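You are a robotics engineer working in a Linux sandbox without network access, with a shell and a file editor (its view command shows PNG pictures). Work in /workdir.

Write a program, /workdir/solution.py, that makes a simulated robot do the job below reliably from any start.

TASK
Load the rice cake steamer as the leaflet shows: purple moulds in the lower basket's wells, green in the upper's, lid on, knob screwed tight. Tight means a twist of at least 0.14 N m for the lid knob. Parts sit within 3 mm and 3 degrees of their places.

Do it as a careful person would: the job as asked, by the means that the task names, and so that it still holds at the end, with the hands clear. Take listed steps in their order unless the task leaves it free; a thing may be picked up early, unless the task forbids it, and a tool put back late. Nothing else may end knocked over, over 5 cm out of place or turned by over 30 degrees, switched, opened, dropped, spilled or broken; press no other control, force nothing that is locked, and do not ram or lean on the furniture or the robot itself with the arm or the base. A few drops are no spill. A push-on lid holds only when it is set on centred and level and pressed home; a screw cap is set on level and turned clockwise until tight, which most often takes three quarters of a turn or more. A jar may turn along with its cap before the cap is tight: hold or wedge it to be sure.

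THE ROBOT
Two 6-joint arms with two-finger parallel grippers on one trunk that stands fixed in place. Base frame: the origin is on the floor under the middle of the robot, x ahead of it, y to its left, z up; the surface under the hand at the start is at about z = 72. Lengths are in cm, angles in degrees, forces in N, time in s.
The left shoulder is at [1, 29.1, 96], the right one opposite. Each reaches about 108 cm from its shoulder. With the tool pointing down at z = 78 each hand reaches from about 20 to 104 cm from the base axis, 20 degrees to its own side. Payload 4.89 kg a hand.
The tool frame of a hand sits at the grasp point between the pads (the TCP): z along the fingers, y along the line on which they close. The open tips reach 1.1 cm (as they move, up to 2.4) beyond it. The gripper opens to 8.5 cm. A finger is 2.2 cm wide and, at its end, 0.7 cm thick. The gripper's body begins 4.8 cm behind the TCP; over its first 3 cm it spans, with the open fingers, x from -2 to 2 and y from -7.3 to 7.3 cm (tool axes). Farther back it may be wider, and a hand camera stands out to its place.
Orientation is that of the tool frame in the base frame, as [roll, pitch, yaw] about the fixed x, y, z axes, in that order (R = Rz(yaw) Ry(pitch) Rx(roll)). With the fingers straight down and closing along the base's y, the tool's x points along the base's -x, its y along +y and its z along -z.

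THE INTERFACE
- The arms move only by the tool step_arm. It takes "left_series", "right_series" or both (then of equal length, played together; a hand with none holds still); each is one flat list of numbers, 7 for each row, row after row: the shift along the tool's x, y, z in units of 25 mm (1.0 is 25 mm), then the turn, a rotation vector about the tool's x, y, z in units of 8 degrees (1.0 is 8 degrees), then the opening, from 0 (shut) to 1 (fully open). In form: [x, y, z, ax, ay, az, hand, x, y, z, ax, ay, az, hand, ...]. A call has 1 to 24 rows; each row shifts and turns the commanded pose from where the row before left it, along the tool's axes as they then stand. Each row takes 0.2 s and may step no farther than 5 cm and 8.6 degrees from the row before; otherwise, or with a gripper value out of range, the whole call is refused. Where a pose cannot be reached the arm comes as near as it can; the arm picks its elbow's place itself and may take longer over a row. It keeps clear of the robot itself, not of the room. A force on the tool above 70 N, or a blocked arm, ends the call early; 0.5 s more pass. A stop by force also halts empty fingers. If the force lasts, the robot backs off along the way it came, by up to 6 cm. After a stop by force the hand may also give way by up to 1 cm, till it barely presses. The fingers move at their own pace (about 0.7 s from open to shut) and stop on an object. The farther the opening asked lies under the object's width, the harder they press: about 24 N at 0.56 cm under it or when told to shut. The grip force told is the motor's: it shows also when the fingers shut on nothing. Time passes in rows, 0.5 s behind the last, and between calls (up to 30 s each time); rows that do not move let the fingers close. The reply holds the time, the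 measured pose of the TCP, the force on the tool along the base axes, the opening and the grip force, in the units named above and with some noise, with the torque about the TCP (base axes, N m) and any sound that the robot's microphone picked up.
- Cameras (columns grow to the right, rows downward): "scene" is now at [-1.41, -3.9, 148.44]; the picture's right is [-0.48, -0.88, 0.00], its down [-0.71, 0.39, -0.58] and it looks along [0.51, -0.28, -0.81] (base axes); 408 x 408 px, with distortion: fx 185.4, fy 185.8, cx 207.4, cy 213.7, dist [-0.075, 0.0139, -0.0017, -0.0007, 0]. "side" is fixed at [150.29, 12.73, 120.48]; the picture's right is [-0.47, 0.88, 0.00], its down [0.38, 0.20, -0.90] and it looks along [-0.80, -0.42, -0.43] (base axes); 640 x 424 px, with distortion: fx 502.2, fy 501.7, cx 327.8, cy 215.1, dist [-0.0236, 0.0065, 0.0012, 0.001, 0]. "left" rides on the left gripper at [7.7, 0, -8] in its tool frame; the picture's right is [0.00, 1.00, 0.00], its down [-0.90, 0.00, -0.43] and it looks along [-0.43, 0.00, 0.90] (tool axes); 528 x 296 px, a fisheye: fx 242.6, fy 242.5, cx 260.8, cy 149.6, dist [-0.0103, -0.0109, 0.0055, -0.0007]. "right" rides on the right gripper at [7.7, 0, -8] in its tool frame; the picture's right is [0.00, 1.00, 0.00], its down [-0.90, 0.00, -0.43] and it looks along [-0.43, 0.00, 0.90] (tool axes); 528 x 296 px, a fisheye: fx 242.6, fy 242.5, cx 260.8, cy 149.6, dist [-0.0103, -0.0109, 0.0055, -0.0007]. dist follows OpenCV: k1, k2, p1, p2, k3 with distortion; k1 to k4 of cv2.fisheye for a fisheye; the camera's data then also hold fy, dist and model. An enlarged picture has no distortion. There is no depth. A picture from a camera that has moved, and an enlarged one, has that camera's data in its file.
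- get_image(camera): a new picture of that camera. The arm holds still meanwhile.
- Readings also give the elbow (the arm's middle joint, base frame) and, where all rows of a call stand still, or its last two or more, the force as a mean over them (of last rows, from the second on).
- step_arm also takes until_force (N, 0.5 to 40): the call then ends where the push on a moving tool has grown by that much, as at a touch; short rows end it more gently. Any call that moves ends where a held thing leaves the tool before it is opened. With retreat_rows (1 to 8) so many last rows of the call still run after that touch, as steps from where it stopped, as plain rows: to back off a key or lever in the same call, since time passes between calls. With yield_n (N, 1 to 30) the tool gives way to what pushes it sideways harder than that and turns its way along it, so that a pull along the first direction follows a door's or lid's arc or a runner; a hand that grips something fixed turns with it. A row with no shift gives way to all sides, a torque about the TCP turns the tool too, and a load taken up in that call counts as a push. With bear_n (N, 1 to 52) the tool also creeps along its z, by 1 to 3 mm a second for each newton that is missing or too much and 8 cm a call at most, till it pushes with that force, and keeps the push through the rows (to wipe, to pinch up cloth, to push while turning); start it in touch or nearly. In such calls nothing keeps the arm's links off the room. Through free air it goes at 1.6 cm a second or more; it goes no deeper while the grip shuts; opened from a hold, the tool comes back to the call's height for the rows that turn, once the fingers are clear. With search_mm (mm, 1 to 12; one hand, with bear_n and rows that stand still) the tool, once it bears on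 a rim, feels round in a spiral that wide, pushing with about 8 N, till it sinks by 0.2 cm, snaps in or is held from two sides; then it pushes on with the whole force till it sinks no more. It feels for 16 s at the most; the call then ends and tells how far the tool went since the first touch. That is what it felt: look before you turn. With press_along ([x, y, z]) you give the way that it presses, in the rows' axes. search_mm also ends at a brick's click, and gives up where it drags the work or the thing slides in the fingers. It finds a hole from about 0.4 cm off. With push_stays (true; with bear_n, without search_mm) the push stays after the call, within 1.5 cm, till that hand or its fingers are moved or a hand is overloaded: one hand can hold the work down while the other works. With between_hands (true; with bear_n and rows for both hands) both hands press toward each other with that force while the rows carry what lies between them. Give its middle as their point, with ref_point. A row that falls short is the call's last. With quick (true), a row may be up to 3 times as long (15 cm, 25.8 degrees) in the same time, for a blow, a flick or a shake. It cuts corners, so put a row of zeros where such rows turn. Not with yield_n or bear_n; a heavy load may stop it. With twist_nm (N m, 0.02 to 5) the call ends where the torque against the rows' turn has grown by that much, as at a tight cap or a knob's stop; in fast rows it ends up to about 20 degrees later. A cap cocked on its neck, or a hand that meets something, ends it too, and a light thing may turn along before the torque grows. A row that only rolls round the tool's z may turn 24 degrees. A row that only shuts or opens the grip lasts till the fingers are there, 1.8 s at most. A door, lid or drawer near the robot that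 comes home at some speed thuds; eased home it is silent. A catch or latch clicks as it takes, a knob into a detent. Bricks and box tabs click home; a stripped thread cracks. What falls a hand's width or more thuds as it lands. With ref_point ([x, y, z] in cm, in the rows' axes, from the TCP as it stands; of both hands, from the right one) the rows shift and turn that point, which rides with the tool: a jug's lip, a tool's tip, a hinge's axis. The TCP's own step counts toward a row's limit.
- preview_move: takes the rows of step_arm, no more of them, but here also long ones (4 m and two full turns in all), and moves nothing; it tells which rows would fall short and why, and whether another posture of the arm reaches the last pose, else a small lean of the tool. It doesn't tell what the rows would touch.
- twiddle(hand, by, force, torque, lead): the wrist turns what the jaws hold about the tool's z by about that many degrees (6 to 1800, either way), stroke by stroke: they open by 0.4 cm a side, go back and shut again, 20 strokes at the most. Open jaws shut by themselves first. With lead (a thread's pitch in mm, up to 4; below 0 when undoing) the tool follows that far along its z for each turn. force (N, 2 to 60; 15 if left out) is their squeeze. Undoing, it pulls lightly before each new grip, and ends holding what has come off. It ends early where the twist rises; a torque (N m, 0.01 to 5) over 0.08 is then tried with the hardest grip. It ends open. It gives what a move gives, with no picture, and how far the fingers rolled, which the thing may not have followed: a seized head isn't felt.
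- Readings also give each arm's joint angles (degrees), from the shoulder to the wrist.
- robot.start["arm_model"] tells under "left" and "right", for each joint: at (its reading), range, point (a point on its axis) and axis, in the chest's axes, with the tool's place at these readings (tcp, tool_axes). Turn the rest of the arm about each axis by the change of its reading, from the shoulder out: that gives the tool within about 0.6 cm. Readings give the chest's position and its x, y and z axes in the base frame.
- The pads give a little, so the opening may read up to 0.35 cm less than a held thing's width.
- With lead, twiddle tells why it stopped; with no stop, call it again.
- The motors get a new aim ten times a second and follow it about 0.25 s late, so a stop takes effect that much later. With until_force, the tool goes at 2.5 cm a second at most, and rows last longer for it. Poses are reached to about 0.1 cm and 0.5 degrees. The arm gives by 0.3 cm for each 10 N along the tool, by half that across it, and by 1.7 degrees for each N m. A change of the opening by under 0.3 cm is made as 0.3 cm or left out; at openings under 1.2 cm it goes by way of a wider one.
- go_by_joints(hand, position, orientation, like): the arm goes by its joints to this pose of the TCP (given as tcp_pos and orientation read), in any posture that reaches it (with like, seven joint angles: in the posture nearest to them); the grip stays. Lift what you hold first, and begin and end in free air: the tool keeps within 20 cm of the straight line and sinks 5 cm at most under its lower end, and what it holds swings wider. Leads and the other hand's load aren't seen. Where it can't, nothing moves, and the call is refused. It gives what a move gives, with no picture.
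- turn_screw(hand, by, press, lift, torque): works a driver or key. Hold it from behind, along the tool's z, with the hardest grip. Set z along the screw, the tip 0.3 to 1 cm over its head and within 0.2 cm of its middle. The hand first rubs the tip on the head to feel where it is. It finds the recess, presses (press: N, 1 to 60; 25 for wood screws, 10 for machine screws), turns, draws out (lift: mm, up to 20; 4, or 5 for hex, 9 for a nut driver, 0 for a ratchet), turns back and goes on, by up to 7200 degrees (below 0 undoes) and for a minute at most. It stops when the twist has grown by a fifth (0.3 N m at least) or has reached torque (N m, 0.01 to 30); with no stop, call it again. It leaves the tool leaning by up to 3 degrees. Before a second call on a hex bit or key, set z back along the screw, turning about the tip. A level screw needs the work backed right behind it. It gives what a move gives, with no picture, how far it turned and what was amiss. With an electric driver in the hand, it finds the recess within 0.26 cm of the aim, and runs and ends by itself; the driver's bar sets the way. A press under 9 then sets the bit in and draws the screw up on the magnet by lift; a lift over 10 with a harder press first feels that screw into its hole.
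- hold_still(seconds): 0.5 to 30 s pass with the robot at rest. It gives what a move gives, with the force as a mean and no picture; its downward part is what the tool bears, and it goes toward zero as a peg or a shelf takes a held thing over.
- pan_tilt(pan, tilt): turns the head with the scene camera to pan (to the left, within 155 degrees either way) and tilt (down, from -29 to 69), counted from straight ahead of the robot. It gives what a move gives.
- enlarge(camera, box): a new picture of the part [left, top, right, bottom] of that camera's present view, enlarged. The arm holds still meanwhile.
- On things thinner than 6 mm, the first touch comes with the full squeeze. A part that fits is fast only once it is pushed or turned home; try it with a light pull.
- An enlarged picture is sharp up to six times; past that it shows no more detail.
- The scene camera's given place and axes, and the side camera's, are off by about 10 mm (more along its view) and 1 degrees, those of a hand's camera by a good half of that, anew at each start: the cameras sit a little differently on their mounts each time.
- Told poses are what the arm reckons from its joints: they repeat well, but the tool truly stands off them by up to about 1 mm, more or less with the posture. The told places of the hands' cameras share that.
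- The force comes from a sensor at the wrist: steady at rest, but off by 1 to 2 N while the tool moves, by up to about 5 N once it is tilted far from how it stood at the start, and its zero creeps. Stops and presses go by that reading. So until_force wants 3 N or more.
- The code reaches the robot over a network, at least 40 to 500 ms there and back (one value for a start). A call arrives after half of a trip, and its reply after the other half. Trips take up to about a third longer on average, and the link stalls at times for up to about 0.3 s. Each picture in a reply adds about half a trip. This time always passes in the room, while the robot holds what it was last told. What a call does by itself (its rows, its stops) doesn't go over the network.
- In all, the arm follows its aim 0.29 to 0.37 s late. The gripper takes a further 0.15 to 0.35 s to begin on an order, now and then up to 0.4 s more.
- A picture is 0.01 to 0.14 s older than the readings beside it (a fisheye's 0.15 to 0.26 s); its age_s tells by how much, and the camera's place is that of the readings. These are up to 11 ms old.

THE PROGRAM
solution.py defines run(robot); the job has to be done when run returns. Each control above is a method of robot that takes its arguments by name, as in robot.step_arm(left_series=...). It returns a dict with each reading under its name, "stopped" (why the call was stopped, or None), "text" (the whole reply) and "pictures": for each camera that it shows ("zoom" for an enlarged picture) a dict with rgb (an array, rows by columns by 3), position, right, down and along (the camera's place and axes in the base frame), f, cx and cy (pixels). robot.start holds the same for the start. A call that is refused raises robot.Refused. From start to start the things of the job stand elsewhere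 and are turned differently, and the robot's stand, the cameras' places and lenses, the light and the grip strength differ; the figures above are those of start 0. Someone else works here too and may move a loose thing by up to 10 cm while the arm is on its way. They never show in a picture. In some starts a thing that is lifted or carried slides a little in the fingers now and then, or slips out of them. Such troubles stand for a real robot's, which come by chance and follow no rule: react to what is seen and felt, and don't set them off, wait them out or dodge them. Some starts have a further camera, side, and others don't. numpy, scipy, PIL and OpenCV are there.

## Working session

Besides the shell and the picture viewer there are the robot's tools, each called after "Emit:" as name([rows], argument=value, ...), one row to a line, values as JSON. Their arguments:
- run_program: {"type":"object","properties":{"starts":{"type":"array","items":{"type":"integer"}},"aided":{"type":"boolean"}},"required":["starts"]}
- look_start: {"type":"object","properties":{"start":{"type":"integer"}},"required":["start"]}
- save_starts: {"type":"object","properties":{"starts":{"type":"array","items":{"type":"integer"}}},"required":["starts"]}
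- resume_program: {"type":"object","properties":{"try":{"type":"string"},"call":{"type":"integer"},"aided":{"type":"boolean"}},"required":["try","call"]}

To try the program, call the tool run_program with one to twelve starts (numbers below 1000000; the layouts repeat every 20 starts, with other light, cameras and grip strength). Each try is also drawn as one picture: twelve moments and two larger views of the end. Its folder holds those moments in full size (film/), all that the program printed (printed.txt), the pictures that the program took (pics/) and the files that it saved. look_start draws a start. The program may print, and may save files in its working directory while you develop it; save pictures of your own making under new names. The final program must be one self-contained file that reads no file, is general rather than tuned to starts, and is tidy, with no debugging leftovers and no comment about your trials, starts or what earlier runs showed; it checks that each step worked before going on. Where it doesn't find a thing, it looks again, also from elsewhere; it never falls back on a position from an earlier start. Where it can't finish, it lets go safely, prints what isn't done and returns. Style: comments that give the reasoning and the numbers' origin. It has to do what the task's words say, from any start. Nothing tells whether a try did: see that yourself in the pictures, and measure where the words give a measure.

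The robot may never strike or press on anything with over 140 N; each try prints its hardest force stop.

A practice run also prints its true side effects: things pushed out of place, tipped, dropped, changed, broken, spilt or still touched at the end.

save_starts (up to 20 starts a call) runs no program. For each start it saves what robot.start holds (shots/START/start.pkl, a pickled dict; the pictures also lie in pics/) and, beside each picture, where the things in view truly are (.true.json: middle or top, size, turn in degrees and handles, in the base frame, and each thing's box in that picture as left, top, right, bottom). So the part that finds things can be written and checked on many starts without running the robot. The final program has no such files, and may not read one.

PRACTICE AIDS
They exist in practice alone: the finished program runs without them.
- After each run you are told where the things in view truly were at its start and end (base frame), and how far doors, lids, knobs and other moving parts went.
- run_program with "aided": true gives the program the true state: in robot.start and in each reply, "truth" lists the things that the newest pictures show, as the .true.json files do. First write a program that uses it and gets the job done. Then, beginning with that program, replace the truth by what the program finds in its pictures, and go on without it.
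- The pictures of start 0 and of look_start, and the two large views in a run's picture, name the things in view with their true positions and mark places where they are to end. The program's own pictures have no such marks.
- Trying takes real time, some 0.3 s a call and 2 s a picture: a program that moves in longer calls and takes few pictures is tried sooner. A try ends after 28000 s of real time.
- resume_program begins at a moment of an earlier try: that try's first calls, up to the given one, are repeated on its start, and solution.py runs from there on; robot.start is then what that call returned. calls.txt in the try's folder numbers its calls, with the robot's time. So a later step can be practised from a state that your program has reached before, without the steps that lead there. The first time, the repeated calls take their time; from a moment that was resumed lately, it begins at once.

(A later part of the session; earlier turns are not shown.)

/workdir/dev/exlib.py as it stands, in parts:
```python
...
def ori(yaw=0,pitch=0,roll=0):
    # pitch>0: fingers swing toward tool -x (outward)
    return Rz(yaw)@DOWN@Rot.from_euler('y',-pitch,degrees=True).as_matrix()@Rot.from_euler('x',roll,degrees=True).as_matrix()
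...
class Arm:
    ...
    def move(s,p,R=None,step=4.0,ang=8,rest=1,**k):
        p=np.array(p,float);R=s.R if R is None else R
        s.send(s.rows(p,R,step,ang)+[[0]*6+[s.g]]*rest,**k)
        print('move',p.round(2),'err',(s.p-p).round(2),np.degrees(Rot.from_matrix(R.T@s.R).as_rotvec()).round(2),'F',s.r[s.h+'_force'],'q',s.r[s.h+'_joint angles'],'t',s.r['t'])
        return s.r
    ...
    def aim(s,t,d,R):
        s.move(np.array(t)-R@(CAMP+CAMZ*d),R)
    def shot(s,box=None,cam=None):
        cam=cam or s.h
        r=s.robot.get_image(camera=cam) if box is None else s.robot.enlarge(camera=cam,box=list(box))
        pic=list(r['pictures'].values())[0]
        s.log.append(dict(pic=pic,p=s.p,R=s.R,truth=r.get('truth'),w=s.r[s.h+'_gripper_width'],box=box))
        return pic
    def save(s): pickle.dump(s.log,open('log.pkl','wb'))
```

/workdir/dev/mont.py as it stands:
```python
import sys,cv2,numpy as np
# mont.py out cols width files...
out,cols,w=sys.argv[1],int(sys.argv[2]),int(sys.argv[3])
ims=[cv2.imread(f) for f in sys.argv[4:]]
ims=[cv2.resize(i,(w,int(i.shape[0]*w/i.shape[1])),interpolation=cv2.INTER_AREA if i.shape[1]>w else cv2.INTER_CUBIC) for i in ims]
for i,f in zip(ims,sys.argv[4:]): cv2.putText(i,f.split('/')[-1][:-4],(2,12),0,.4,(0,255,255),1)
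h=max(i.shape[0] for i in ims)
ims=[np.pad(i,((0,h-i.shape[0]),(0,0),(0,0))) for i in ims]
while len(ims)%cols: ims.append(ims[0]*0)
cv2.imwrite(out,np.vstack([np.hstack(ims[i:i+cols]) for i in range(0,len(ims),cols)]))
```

View /workdir/m.png

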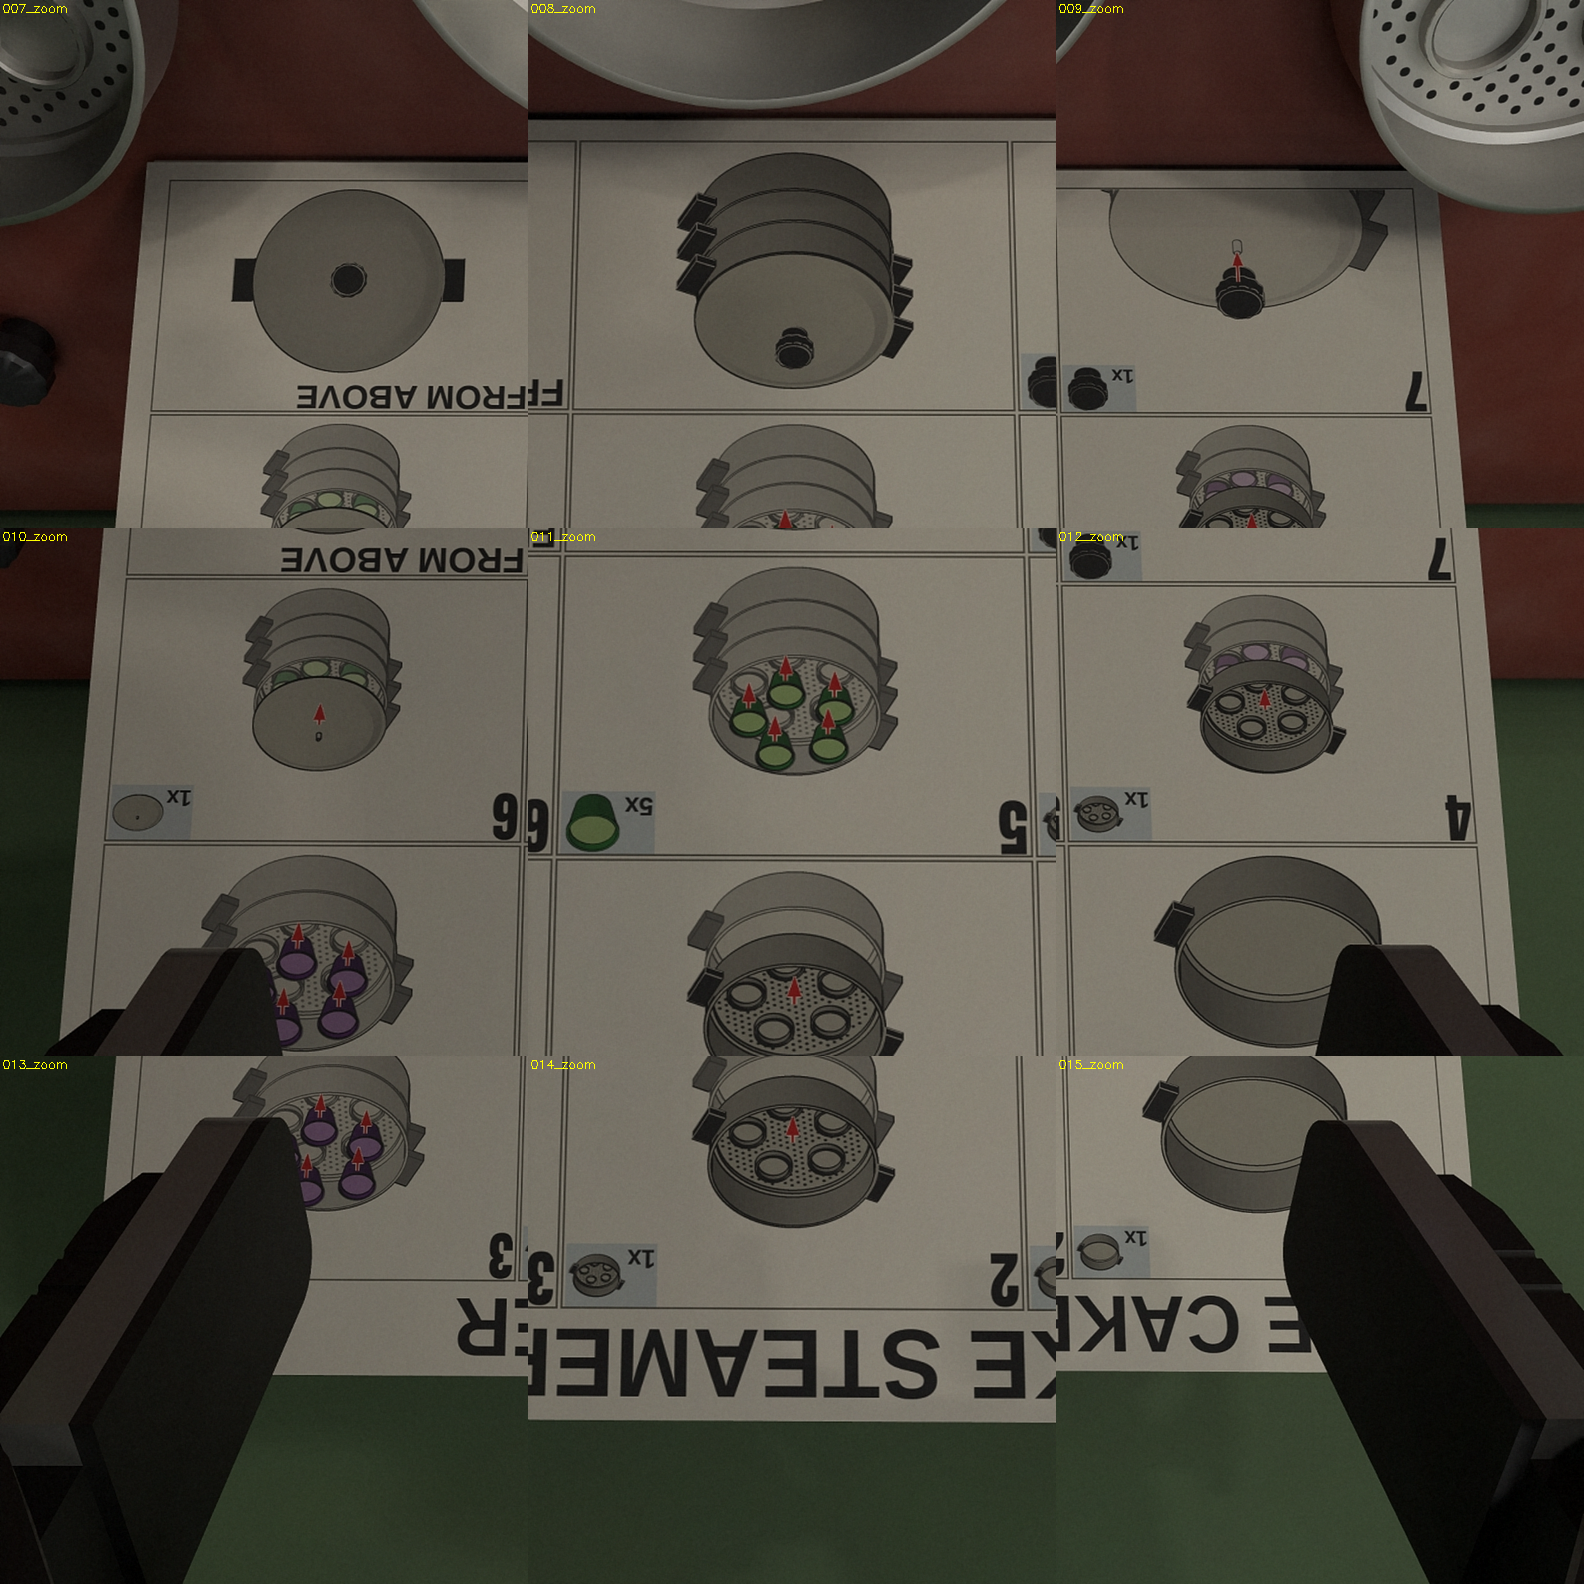

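View /workdir/m2.png

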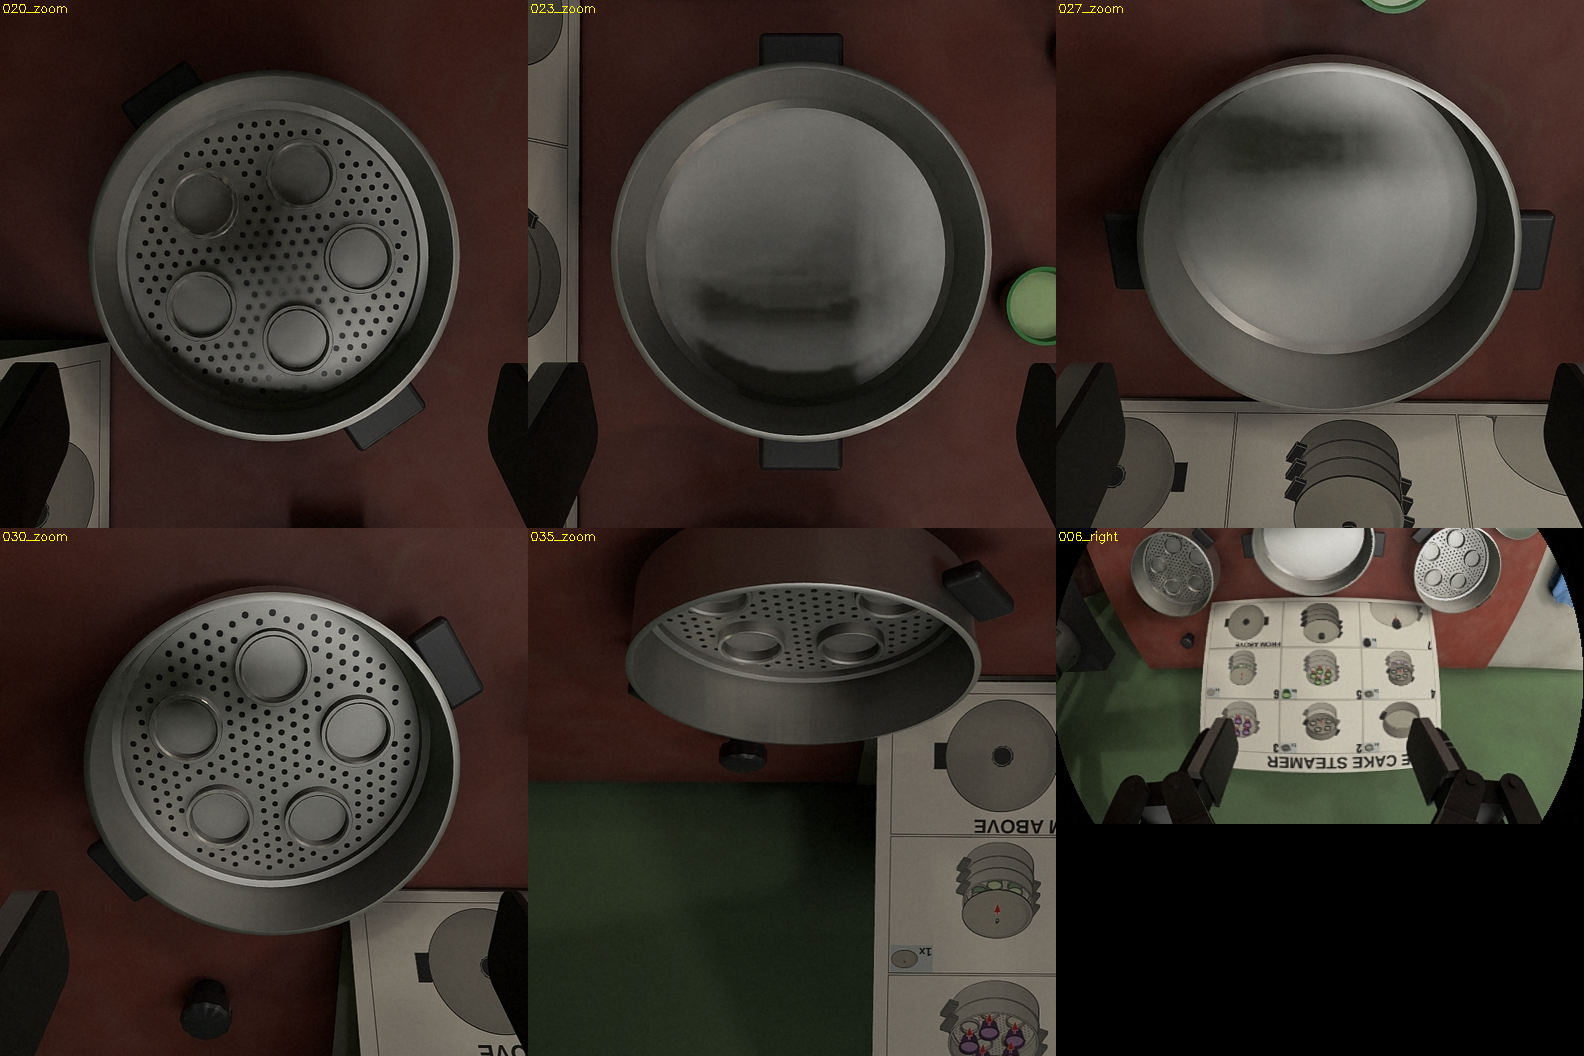

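```bash
cd /workdir/dev && cat > e2.py <<'E'
def run(robot):
    L=Arm(robot,'left'); L.move(L.p+[-5,25,8])
    a=Arm(robot)
    B=[113,0,409,296]
    a.move([55,-30,105],ori(0))
    t=np.array([47.6,-35.7,76.8])
    for yaw,h,pit in ((0,14,0),(0,28,0),(-80,14,0),(-150,14,0),(0,20,-20),(80,14,0),(150,16,0)):
        if abs(yaw)==80: a.move(a.p,ori(0))
        a.move(t+[0,0,h],ori(yaw,pit)); a.shot(B)
    a.move([55,-25,100],ori(0))
    a.shot([0,0,528,296])
    a.move([55,-15,100],ori(-90))
    # moulds, knob close
    a.move([54.3,-18.4,82],ori(-90)); a.shot(B); a.shot([211,90,311,190])
    R=ori(-90,40)
    a.aim([54.3,-18.4,73.4],22,R); a.shot([221,110,301,190])
    a.aim([47.6,-35.7,74],36,ori(-90,20)); a.shot([191,80,331,220])
    a.move([50,-25,100],ori(0))
    a.move([36,-48,100],ori(-30))
    a.aim([43.6,-53,73.4],22,ori(-20,40)); a.shot([221,110,301,190])
    a.move([36,-45,100],ori(0))
    a.move([70,-15,100],ori(0))
    a.move([92,-18,92],ori(15,20)); a.shot(B)
    a.aim([107.1,-18.5,75],24,ori(15,35)); a.shot(B); a.shot([231,120,291,180])
    a.save()
E
cat exlib.py e2.py > ../solution.py
```

```text
(no output)
```

Emit:
run_program(starts=[0])

```text
start 0: the program ran to its end; ended at 59 s after 39 calls; force stops 0; side effects: none; picture: runs/004_start0/film.png
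truly, at the start (base frame, cm): steamer pot middle [72.0, -32.7, 74.7], turned -180.0 degrees; steamer basket middle [96.0, -35.2, 74.4], turned 146.0 degrees; purple cake mould middle [84.6, -13.7, 73.4], turned 46.0 degrees; purple cake mould middle [92.3, -18.3, 73.4], turned 155.0 degrees; purple cake mould middle [61.3, -17.7, 73.4], turned -158.0 degrees; purple cake mould middle [70.8, -12.0, 73.4], turned -73.0 degrees; purple cake mould middle [54.3, -18.4, 73.4], turned -86.0 degrees; steamer basket middle [47.6, -35.7, 74.4], turned -145.0 degrees; green cake mould middle [53.9, -12.3, 73.4], turned -174.0 degrees; green cake mould middle [74.6, -20.5, 73.4], turned 90.0 degrees; green cake mould middle [29.7, -17.2, 73.4], turned 1.0 degrees; green cake mould middle [35.8, -14.7, 73.4], turned 57.0 degrees; green cake mould middle [45.4, -12.4, 73.4], turned -64.0 degrees; steamer lid middle [107.1, -18.5, 73.9], turned 176.0 degrees; lid knob middle [43.6, -53.0, 73.4], turned 131.0 degrees; steamer leaflet middle [73.2, -54.2, 85.3], turned 180.0 degrees
truly, at the end (base frame, cm): steamer pot middle [72.0, -32.7, 74.7], turned -180.0 degrees; steamer basket middle [96.0, -35.2, 74.4], turned 146.0 degrees; purple cake mould middle [84.6, -13.7, 73.4], turned 46.0 degrees; purple cake mould middle [92.3, -18.3, 73.4], turned 155.0 degrees; purple cake mould middle [61.3, -17.7, 73.4], turned -158.0 degrees; purple cake mould middle [70.8, -12.0, 73.4], turned -73.0 degrees; purple cake mould middle [54.3, -18.4, 73.4], turned -86.0 degrees; steamer basket middle [47.6, -35.7, 74.4], turned -145.0 degrees; green cake mould middle [53.9, -12.3, 73.4], turned -174.0 degrees; green cake mould middle [74.6, -20.5, 73.4], turned 90.0 degrees; green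 cake mould middle [29.7, -17.2, 73.4], turned 1.0 degrees; green cake mould middle [35.8, -14.7, 73.4], turned 57.0 degrees; green cake mould middle [45.4, -12.4, 73.4], turned -64.0 degrees; steamer lid middle [107.1, -18.5, 73.9], turned 176.0 degrees; lid knob middle [43.6, -53.0, 73.4], turned 131.0 degrees; folded blue t-shirt middle [134.7, -27.5, 74.0], turned -179.0 degrees
9.6] t 10.3
move [ 47.6 -35.7  90.8] err [ 0.09 -0.09 -0.04] [-0.1 -0.5 -0.1] F [0.3, -0.3, 0.2] q [-9.8, -1.9, 0.0, 128.9, 127.2, 90.4, 70.1] t 13.2
move [ 47.6 -35.7  90.8] err [ 0.   -0.03  0.  ] [ 0.  -0.  -0.1] F [0.4, -0.3, -0.3] q [-10.0, -2.0, 0.0, 128.8, 126.7, 90.0, 139.8] t 16.0
move [ 47.6 -35.7  96.8] err [-0.03 -0.02 -0.03] [-0.4 -0.2 -0. ] F [0.0, 0.1, -0.6] q [-8.5, 3.9, 0.0, 109.4, 93.6, 92.5, -8.0] t 20.9
move [ 47.57 -35.72  96.77] err [0.05 0.05 0.03] [ 0.1  0.1 -0.2] F [0.2, -0.1, -0.1] q [-9.9, -7.1, 0.0, 123.1, 115.8, 90.1, -10.0] t 22.5
move [ 47.6 -35.7  90.8] err [ 0.    0.04 -0.03] [-0.1  0.  -0.1] F [0.5, -0.4, 0.0] q [-9.9, -1.9, 0.0, 128.7, 126.6, 90.0, -89.9] t 25.4
move [ 47.6 -35.7  92.8] err [-0.02  0.03  0.07] [-0.1  0.1  0.3] F [0.4, 0.2, -0.9] q [-9.8, -4.1, 0.0, 127.1, 123.1, 90.2, -159.5] t 28.2
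move [ 55. -25. 100.] err [-0.07 -0.04  0.06] [-0.  -0.2  0. ] F [0.3, -0.2, -0.1] q [4.1, 4.6, 0.0, 106.5, 111.3, 90.0, 4.1] t 33.0
move [ 55. -15. 100.] err [0.04 0.   0.07] [ 0.1 -0.1  0. ] F [0.3, -0.6, -0.4] q [15.0, 10.4, 0.0, 99.8, 110.0, 90.1, 105.0] t 36.4
move [ 54.3 -18.4  82. ] err [0.   0.11 0.03] [ 0.1  0.3 -0.1] F [0.9, 0.3, -0.3] q [11.6, 22.0, 0.0, 116.1, 138.1, 89.6, 101.4] t 38.3
move [54.3  -9.43 81.35] err [-0.04  0.02 -0.  ] [-0.16  0.1  -0.08] F [0.4, -0.2, -0.3] q [33.6, 39.7, 0.0, 89.2, 104.3, 122.4, 130.7] t 40.7
move [ 47.6  -20.01  94.35] err [-0.03  0.05  0.01] [ 0.   -0.2   0.28] F [0.5, 0.5, -0.3] q [21.1, 8.0, 0.0, 112.1, 112.6, 108.8, 112.6] t 42.8
move [ 50. -25. 100.] err [ 0.03 -0.04 -0.03] [-0.1  0.2 -0.3] F [0.2, 0.1, 0.2] q [4.5, -1.6, 0.0, 112.9, 111.1, 89.9, 4.3] t 46.2
move [ 36. -48. 100.] err [-0.01  0.08 -0.07] [-0.3 -0.2  0.1] F [0.6, 0.8, -0.2] q [-37.4, -29.3, 0.0, 132.5, 103.3, 89.7, -7.3] t 48.5
move [ 35.17 -49.93  81.35] err [0.34 0.95 8.9 ] [ 2.1  19.07  4.5 ] F [0.7, 0.2, 0.4] q [-47.1, -37.1, 0.0, 158.4, 140.6, 81.8, -20.7] t 49.9
move [ 36. -45. 100.] err [-0.08 -0.04  0.01] [-0.1 -0.2 -0.2] F [0.4, -0.4, 0.2] q [-32.5, -30.3, 0.0, 132.9, 102.7, 89.8, -32.7] t 52.0
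move [ 70. -15. 100.] err [ 0.02 -0.04  0.  ] [ 0.1 -0.  -0.2] F [0.6, -0.1, -0.2] q [11.7, 28.2, 0.0, 75.5, 103.7, 90.1, 11.6] t 55.4
move [ 92. -18.  92.] err [ 0.04 -0.1  -0.03] [-0.13 -0.    0.47] F [0.9, -0.1, 0.0] q [6.0, 50.9, 0.0, 56.1, 126.8, 86.9, -8.0] t 57.5
move [ 97.46 -21.08  84.69] err [-0.03 -0.03  0.06] [ 0.03  0.1  -0.25] F [1.1, -0.3, 0.7] q [2.9, 58.7, 0.0, 60.5, 153.5, 83.1, -10.3] t 59.1
```

```bash
cd /workdir; P=runs/004_start0/pics; ls $P/*zoom.png | wc -l; python3 dev/mont.py m.png 4 400 $(ls $P/*zoom.png | head -8); python3 dev/mont.py m2.png 4 450 $(ls $P/*zoom.png | tail -8); cat $P/$(ls $P | grep zoom.json | head -1)
```

```text
16
{"position": [39.89, -35.66, 98.86], "right": [-0.0028, 1.0, -0.0019], "down": [0.9018, 0.0034, 0.432], "along": [0.432, -0.0005, -0.9018], "f": 311.5, "cx": 263.3, "cy": 267.8, "age_s": 0.203}
```

View /workdir/m.png

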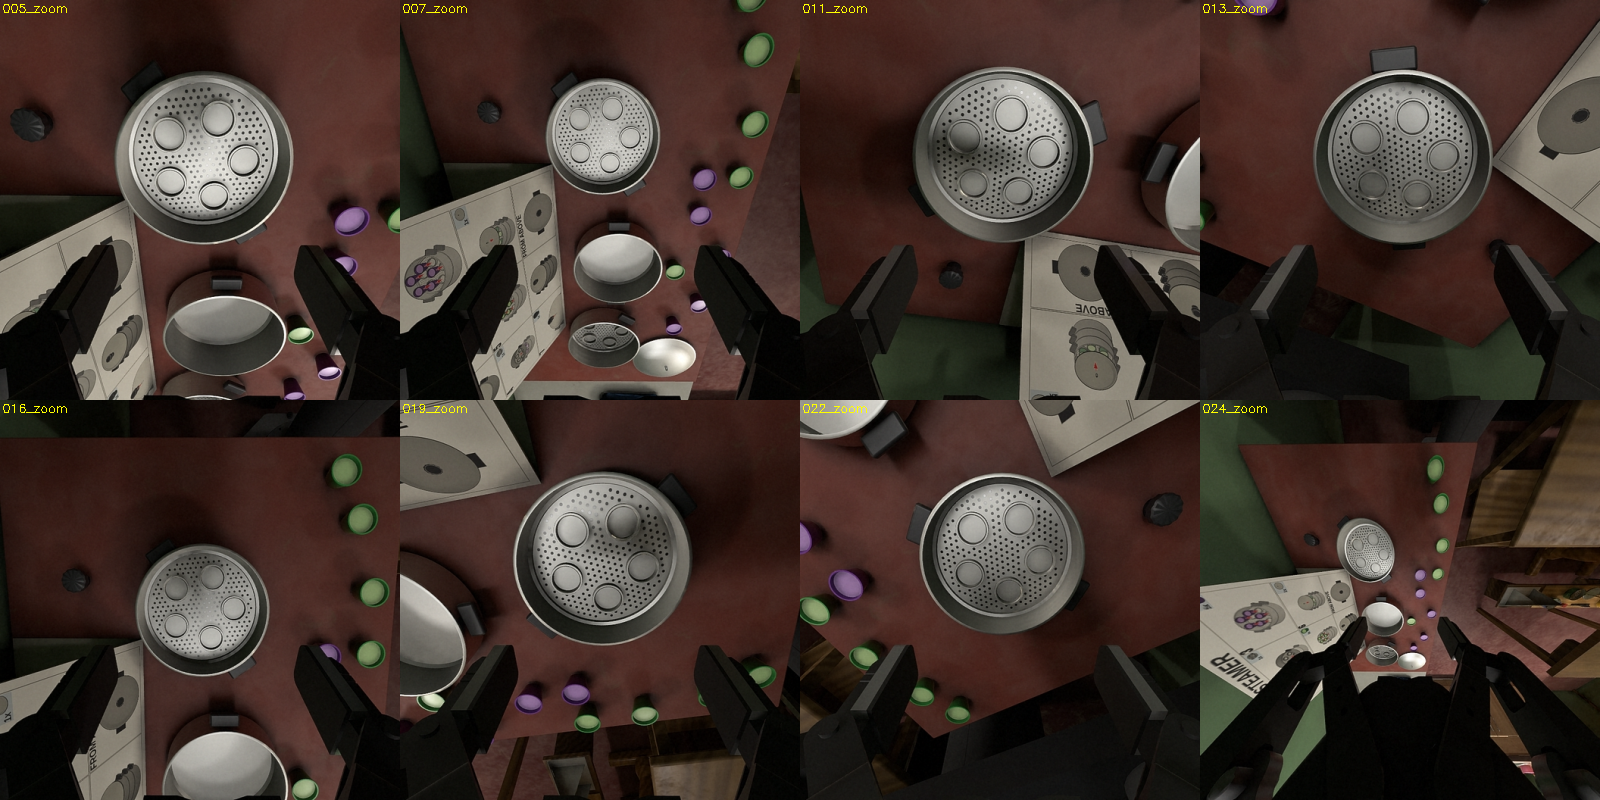

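View /workdir/m2.png

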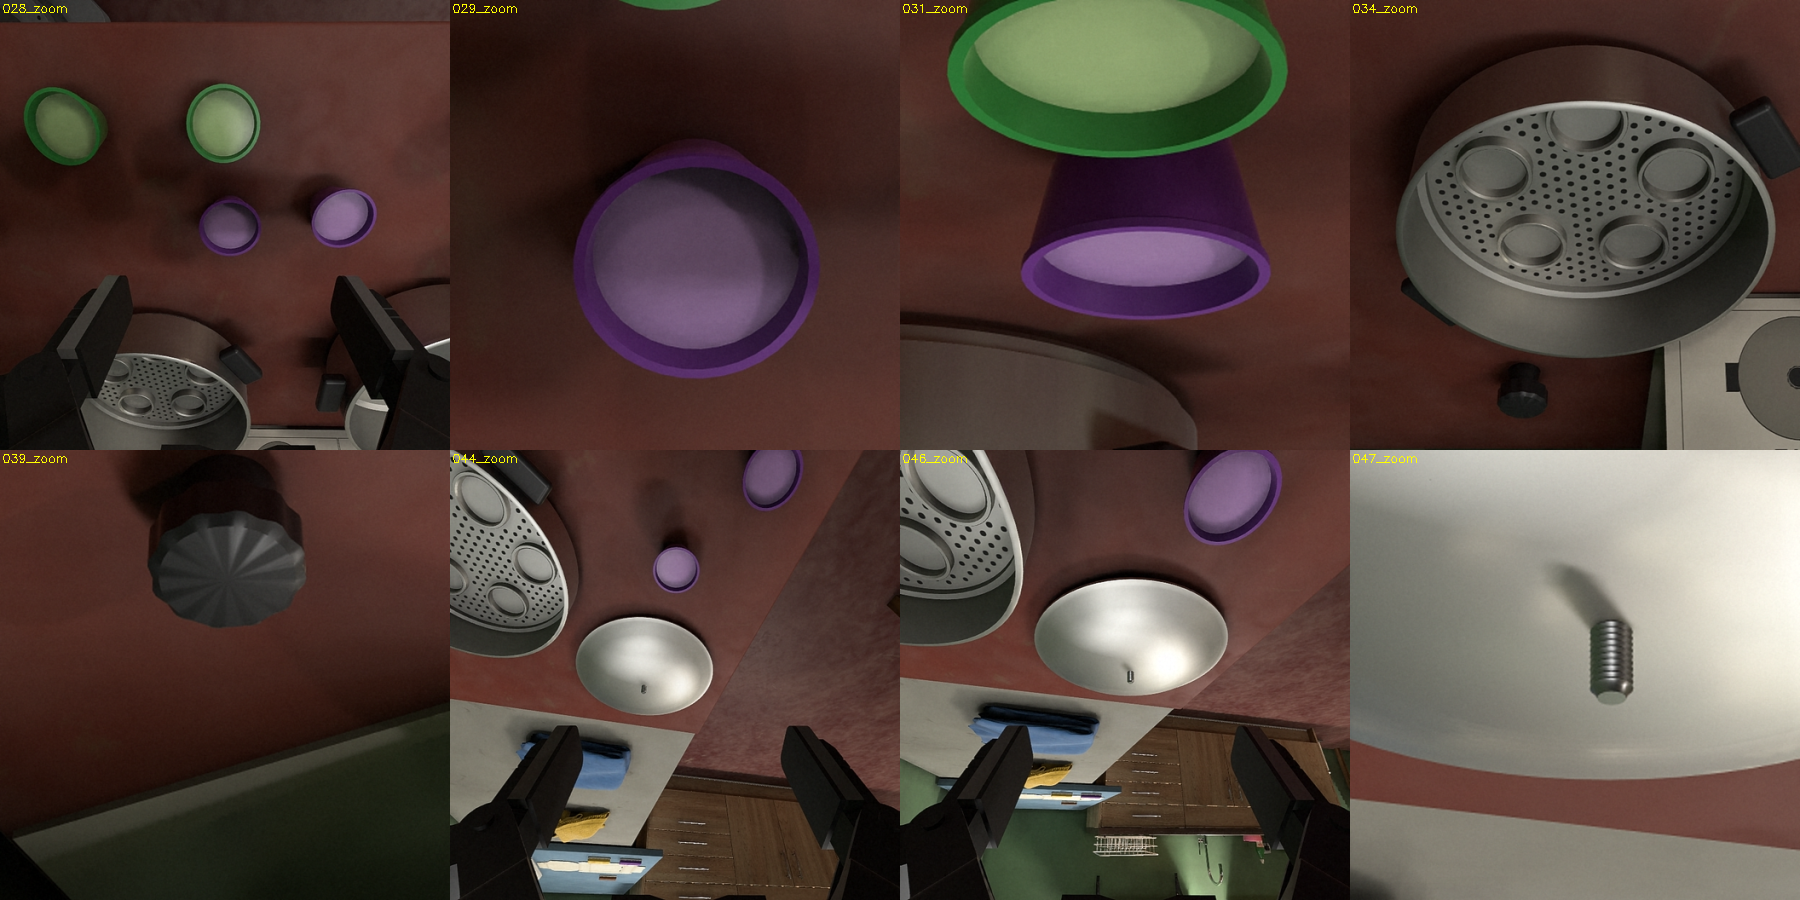

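```bash
cd /workdir/dev && cat > cal0.py <<'E'
import pickle,numpy as np,cv2
from scipy.spatial.transform import Rotation as Rot
from scipy.optimize import least_squares
from scipy.ndimage import map_coordinates,gaussian_filter1d
np.set_printoptions(precision=3,suppress=True,linewidth=150)
def pose(pic,m):
    A=np.column_stack([pic['right'],pic['down'],pic['along']]);u,_,v=np.linalg.svd(A);A=u@v
    return pic['position']+A@m[:3],A@Rot.from_rotvec(np.radians(m[3:6])).as_matrix()
def proj(pic,m,P):
    C,A=pose(pic,m);q=(P-C)@A
    return np.stack([pic['f']*q[...,0]/q[...,2]+pic['cx'],pic['f']*q[...,1]/q[...,2]+pic['cy']],-1)
def ray(pic,m,uv):
    C,A=pose(pic,m);d=np.stack([(uv[...,0]-pic['cx'])/pic['f'],(uv[...,1]-pic['cy'])/pic['f'],np.ones(uv.shape[:-1])],-1)@A.T
    return C,d
def onz(pic,m,uv,z):
    C,d=ray(pic,m,uv);return C+d*((z-C[2])/d[...,2])[...,None]
def samp(img,uv):
    return cv2.remap(img,uv[...,0].astype(np.float32),uv[...,1].astype(np.float32),cv2.INTER_LINEAR)
def rim(pic,m,c,R,w):
    th=np.radians(np.arange(0,360,2));e=np.stack([np.cos(th),np.sin(th),0*th],-1)
    s=np.arange(-w,w+1e-6,.02)
    uv=proj(pic,m,c+e[:,None]*(R+s)[None,:,None])
    im=pic['rgb'].astype(np.float32)
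    p=samp(im,uv)
    g=(p[...,1]+p[...,2])/2-0.55*p[...,0]
    d=-gaussian_filter1d(g,2,axis=1,order=1)
    k=d.argmax(1);i=np.arange(len(k));k=np.clip(k,1,len(s)-2)
    a,b,cc=d[i,k-1],d[i,k],d[i,k+1]
    o=s[k]+.02*np.clip(.5*(a-cc)/(a-2*b+cc-1e-9),-1,1)
    return proj(pic,m,c+e*(R+o)[:,None])
if __name__=='__main__':
    log=pickle.load(open('../runs/004_start0/log.pkl','rb'))
    pics=[l['pic'] for l in log[:7]]+[log[11]['pic']]
    l3=pickle.load(open('../runs/003_start0/log.pkl','rb')); pics+=[l3[11]['pic'],l3[17]['pic']]
    m=np.zeros(6);c=np.array([47.6,-35.7,76.8]);R=8.5
    cs=[c.copy() for p in pics]
    for w in (1.2,.6,.3,.2,.2):
        E=[rim(p,m,c,R,w) for p in pics]
        def res(x):
            return np.concatenate([np.linalg.norm((onz(p,x[:6],e,x[8])-x[6:9])[:,:2],axis=1)-x[9] for p,e in zip(pics,E)]+[x[:3]*.03,x[3:6]*.03])
        s=least_squares(res,np.r_[m,c,R],loss='cauchy',f_scale=w/8)
        m,c,R=s.x[:6],s.x[6:9],s.x[9]
        print(s.x,np.median(abs(s.fun)))
    for p,e in zip(pics,E):
        f=lambda x:np.linalg.norm((onz(p,m,e,x[2])-x)[:,:2],axis=1)-R
        s=least_squares(f,c,loss='cauchy',f_scale=.02);print(s.x-c,np.median(abs(s.fun)).round(3))
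    pickle.dump((m,c,R),open('cal0.pkl','wb'))
    # holes & floor height
    ims=[]
    for p in (pics[8],pics[2]):
        g=np.arange(-11,11,.025);X,Y=np.meshgrid(g,g)
        for z in (72.5,):
            P=np.stack([c[0]+X,c[1]-Y,z+0*X],-1)
            ims.append(samp(p['rgb'],proj(p,m,P))[:,:,::-1])
    cv2.imwrite('../m.png',cv2.convertScaleAbs(np.hstack(ims),alpha=1.4))
E
python3 cal0.py
```

```text
[ -0.309   0.425   0.773   0.049   0.042  -0.535  47.721 -35.608  76.683   8.36 ] 0.07526529461903841
[ -0.22    0.363   0.648  -0.166  -0.279  -0.086  47.644 -35.646  76.715   8.458] 0.029293718695347692
[ -0.206   0.33    0.625  -0.236  -0.309  -0.095  47.632 -35.655  76.721   8.473] 0.021492131318637142
[ -0.211   0.306   0.59   -0.289  -0.299  -0.07   47.626 -35.659  76.726   8.488] 0.017351970208868472
[ -0.213   0.306   0.589  -0.289  -0.296  -0.07   47.626 -35.659  76.726   8.488] 0.01717833699532534
[-0.004  0.014 -0.013] 0.008
[ 0.     0.015 -0.04 ] 0.015
[ 0.01  -0.006  0.022] 0.007
[-0.017  0.011  0.007] 0.009
[-0.031 -0.014  0.006] 0.019
[-0.021  0.006 -0.036] 0.013
[0.006 0.017 0.003] 0.01
[0.047 0.088 0.088] 0.006
[ 0.015 -0.02  -0.009] 0.005
[0.032 0.023 0.05 ] 0.005
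```

View /workdir/m.png

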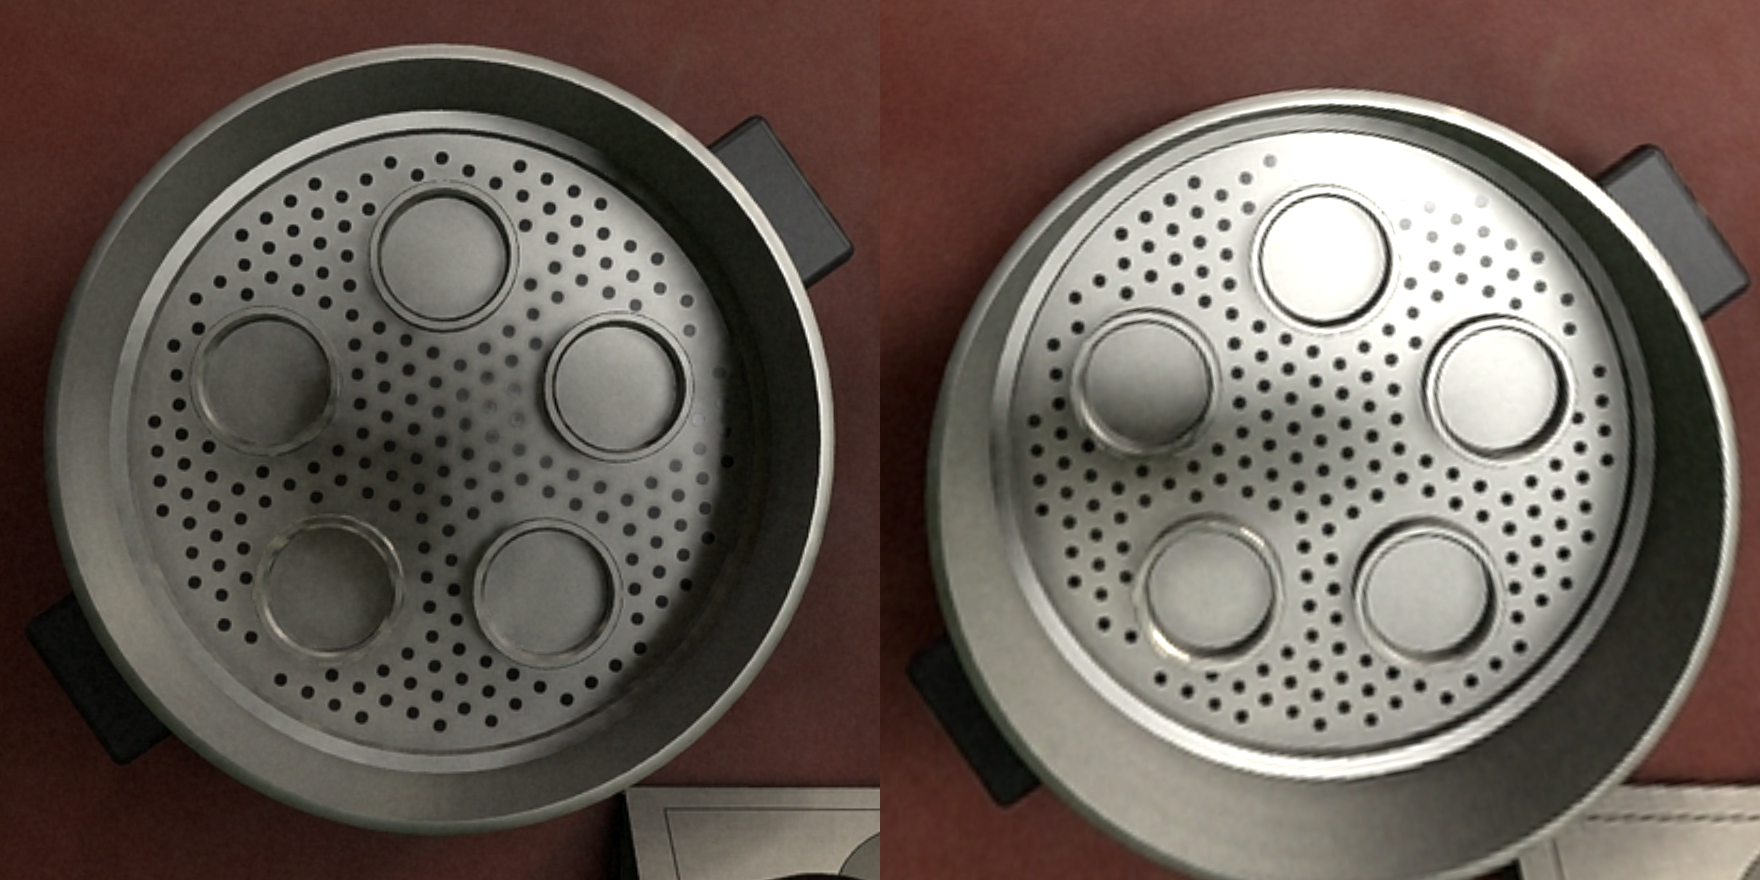

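```bash
cd /workdir/dev && cat > geo.py <<'E'
from cal0 import *
m,c,R=pickle.load(open('cal0.pkl','rb'))
log=pickle.load(open('../runs/004_start0/log.pkl','rb'));l3=pickle.load(open('../runs/003_start0/log.pkl','rb'))
def rect(p,c,z,half,res,yaw=0):
    g=np.arange(-half,half+1e-6,res);X,Y=np.meshgrid(g,-g);a=np.radians(yaw)
    P=np.stack([c[0]+X*np.cos(a)-Y*np.sin(a),c[1]+X*np.sin(a)+Y*np.cos(a),z+0*X],-1)
    return samp(p['rgb'],proj(p,m,P))
def holes(p,z):
    im=rect(p,c,z,8,.025).astype(np.float32).mean(2)
    d=np.log(cv2.GaussianBlur(im,(0,0),10)+5)-np.log(cv2.GaussianBlur(im,(0,0),4)+5)
    mx=(d==cv2.dilate(d,np.ones((15,15))))&(d>.25)
    y,x=np.nonzero(mx);P=np.c_[x*.025-8,8-y*.025]
    return P[np.linalg.norm(P,axis=1)<7.5]
for z in (72.3,72.5,72.7):
  for p in (l3[11]['pic'],l3[17]['pic'],log[3]['pic']):
    H=holes(p,z)
    def f(x):
        a=np.radians(x[2]);Q=(H-x[:2])@np.array([[np.cos(a),-np.sin(a)],[np.sin(a),np.cos(a)]])
        B=np.array([[x[3],0],[x[3]/2,x[4]]]);k=Q@np.linalg.inv(B);return ((k-k.round())@B).ravel()
    best=min((least_squares(f,[dx,dy,-145,pp,pp*.866],loss='cauchy',f_scale=.04) for pp in(.68,.7,.72,.75) for dx in (0,.3) for dy in (0,.3)),key=lambda s:s.cost)
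    print(z,len(H),best.x,np.median(abs(best.fun)))
ims=[rect(l3[11]['pic'],c,72.5,11,.03,-145),rect(l3[17]['pic'],c,75.9,11,.03,-145),rect(l3[13]['pic'],[72,-32.7],76.5,11,.03,180),rect(l3[15]['pic'],[72,-32.7],76.5,11,.03,180)]
for im in ims:
    for k in range(-11,12):
        u=int((k+11)/.03);cv2.line(im,(u,362),(u,372),(255,255,0));cv2.line(im,(362,u),(372,u),(255,255,0))
cv2.imwrite('../m.png',cv2.convertScaleAbs(np.vstack([np.hstack(ims[:2]),np.hstack(ims[2:])])[:,:,::-1],alpha=1.5))
# vertical section planes
def sect(p,c,half,z0,z1,res):
    C,_=pose(p,m);v=np.r_[c[:2]-C[:2],0];v/=np.linalg.norm(v);u=np.array([v[1],-v[0],0])
    X,Z=np.meshgrid(np.arange(-half,half,res),np.arange(z1,z0,-res))
    return samp(p['rgb'],proj(p,m,np.r_[c[:2],0]+X[...,None]*u+Z[...,None]*np.array([0,0,1.])))
def grid(im,half,z0,z1,res):
    im=cv2.convertScaleAbs(im,alpha=1.6)
    for z in np.arange(z0,z1,.5): cv2.line(im,(0,int((z1-z)/res)),(im.shape[1],int((z1-z)/res)),(255,255,0) if z%1==0 else (90,90,0))
    for x in np.arange(-half,half,.5): cv2.line(im,(int((x+half)/res),0),(int((x+half)/res),im.shape[0]),(255,255,0) if x%1==0 else (90,90,0))
    return im
a=[grid(sect(log[i]['pic'],np.array(cc),2.5,71,77,.012),2.5,71,77,.012) for i,cc in((10,[54.3,-18.4]),(12,[43.6,-53]),(15,[107.1,-18.5]))]
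a.append(grid(sect(pickle.load(open('../runs/003_start0/log.pkl','rb'))[17]['pic'],np.array([43.6,-53]),2.5,71,77,.012),2.5,71,77,.012))
cv2.imwrite('../m2.png',np.hstack(a)[:,:,::-1])
E
python3 geo.py
```

```text
72.3 207 [   0.011   -0.027 -144.998    0.748    0.648] 0.0072821626109781604
72.3 211 [   0.03    -0.059 -145.025    0.75     0.65 ] 0.005891374142193158
72.3 205 [  -0.048   -0.009 -144.994    0.749    0.65 ] 0.006020537361046754
72.5 204 [   0.013   -0.029 -144.996    0.743    0.644] 0.0075109319641058075
72.5 210 [   0.028    0.022 -145.024    0.744    0.645] 0.006005675111734943
72.5 205 [  -0.001    0.019 -144.986    0.743    0.645] 0.005776591226936559
72.7 207 [   0.016   -0.033 -144.99     0.739    0.64 ] 0.007263340720103823
72.7 208 [   0.026    0.102 -145.007    0.739    0.64 ] 0.0063197267565678825
72.7 205 [   0.045    0.048 -144.982    0.737    0.64 ] 0.005859607235026376
```

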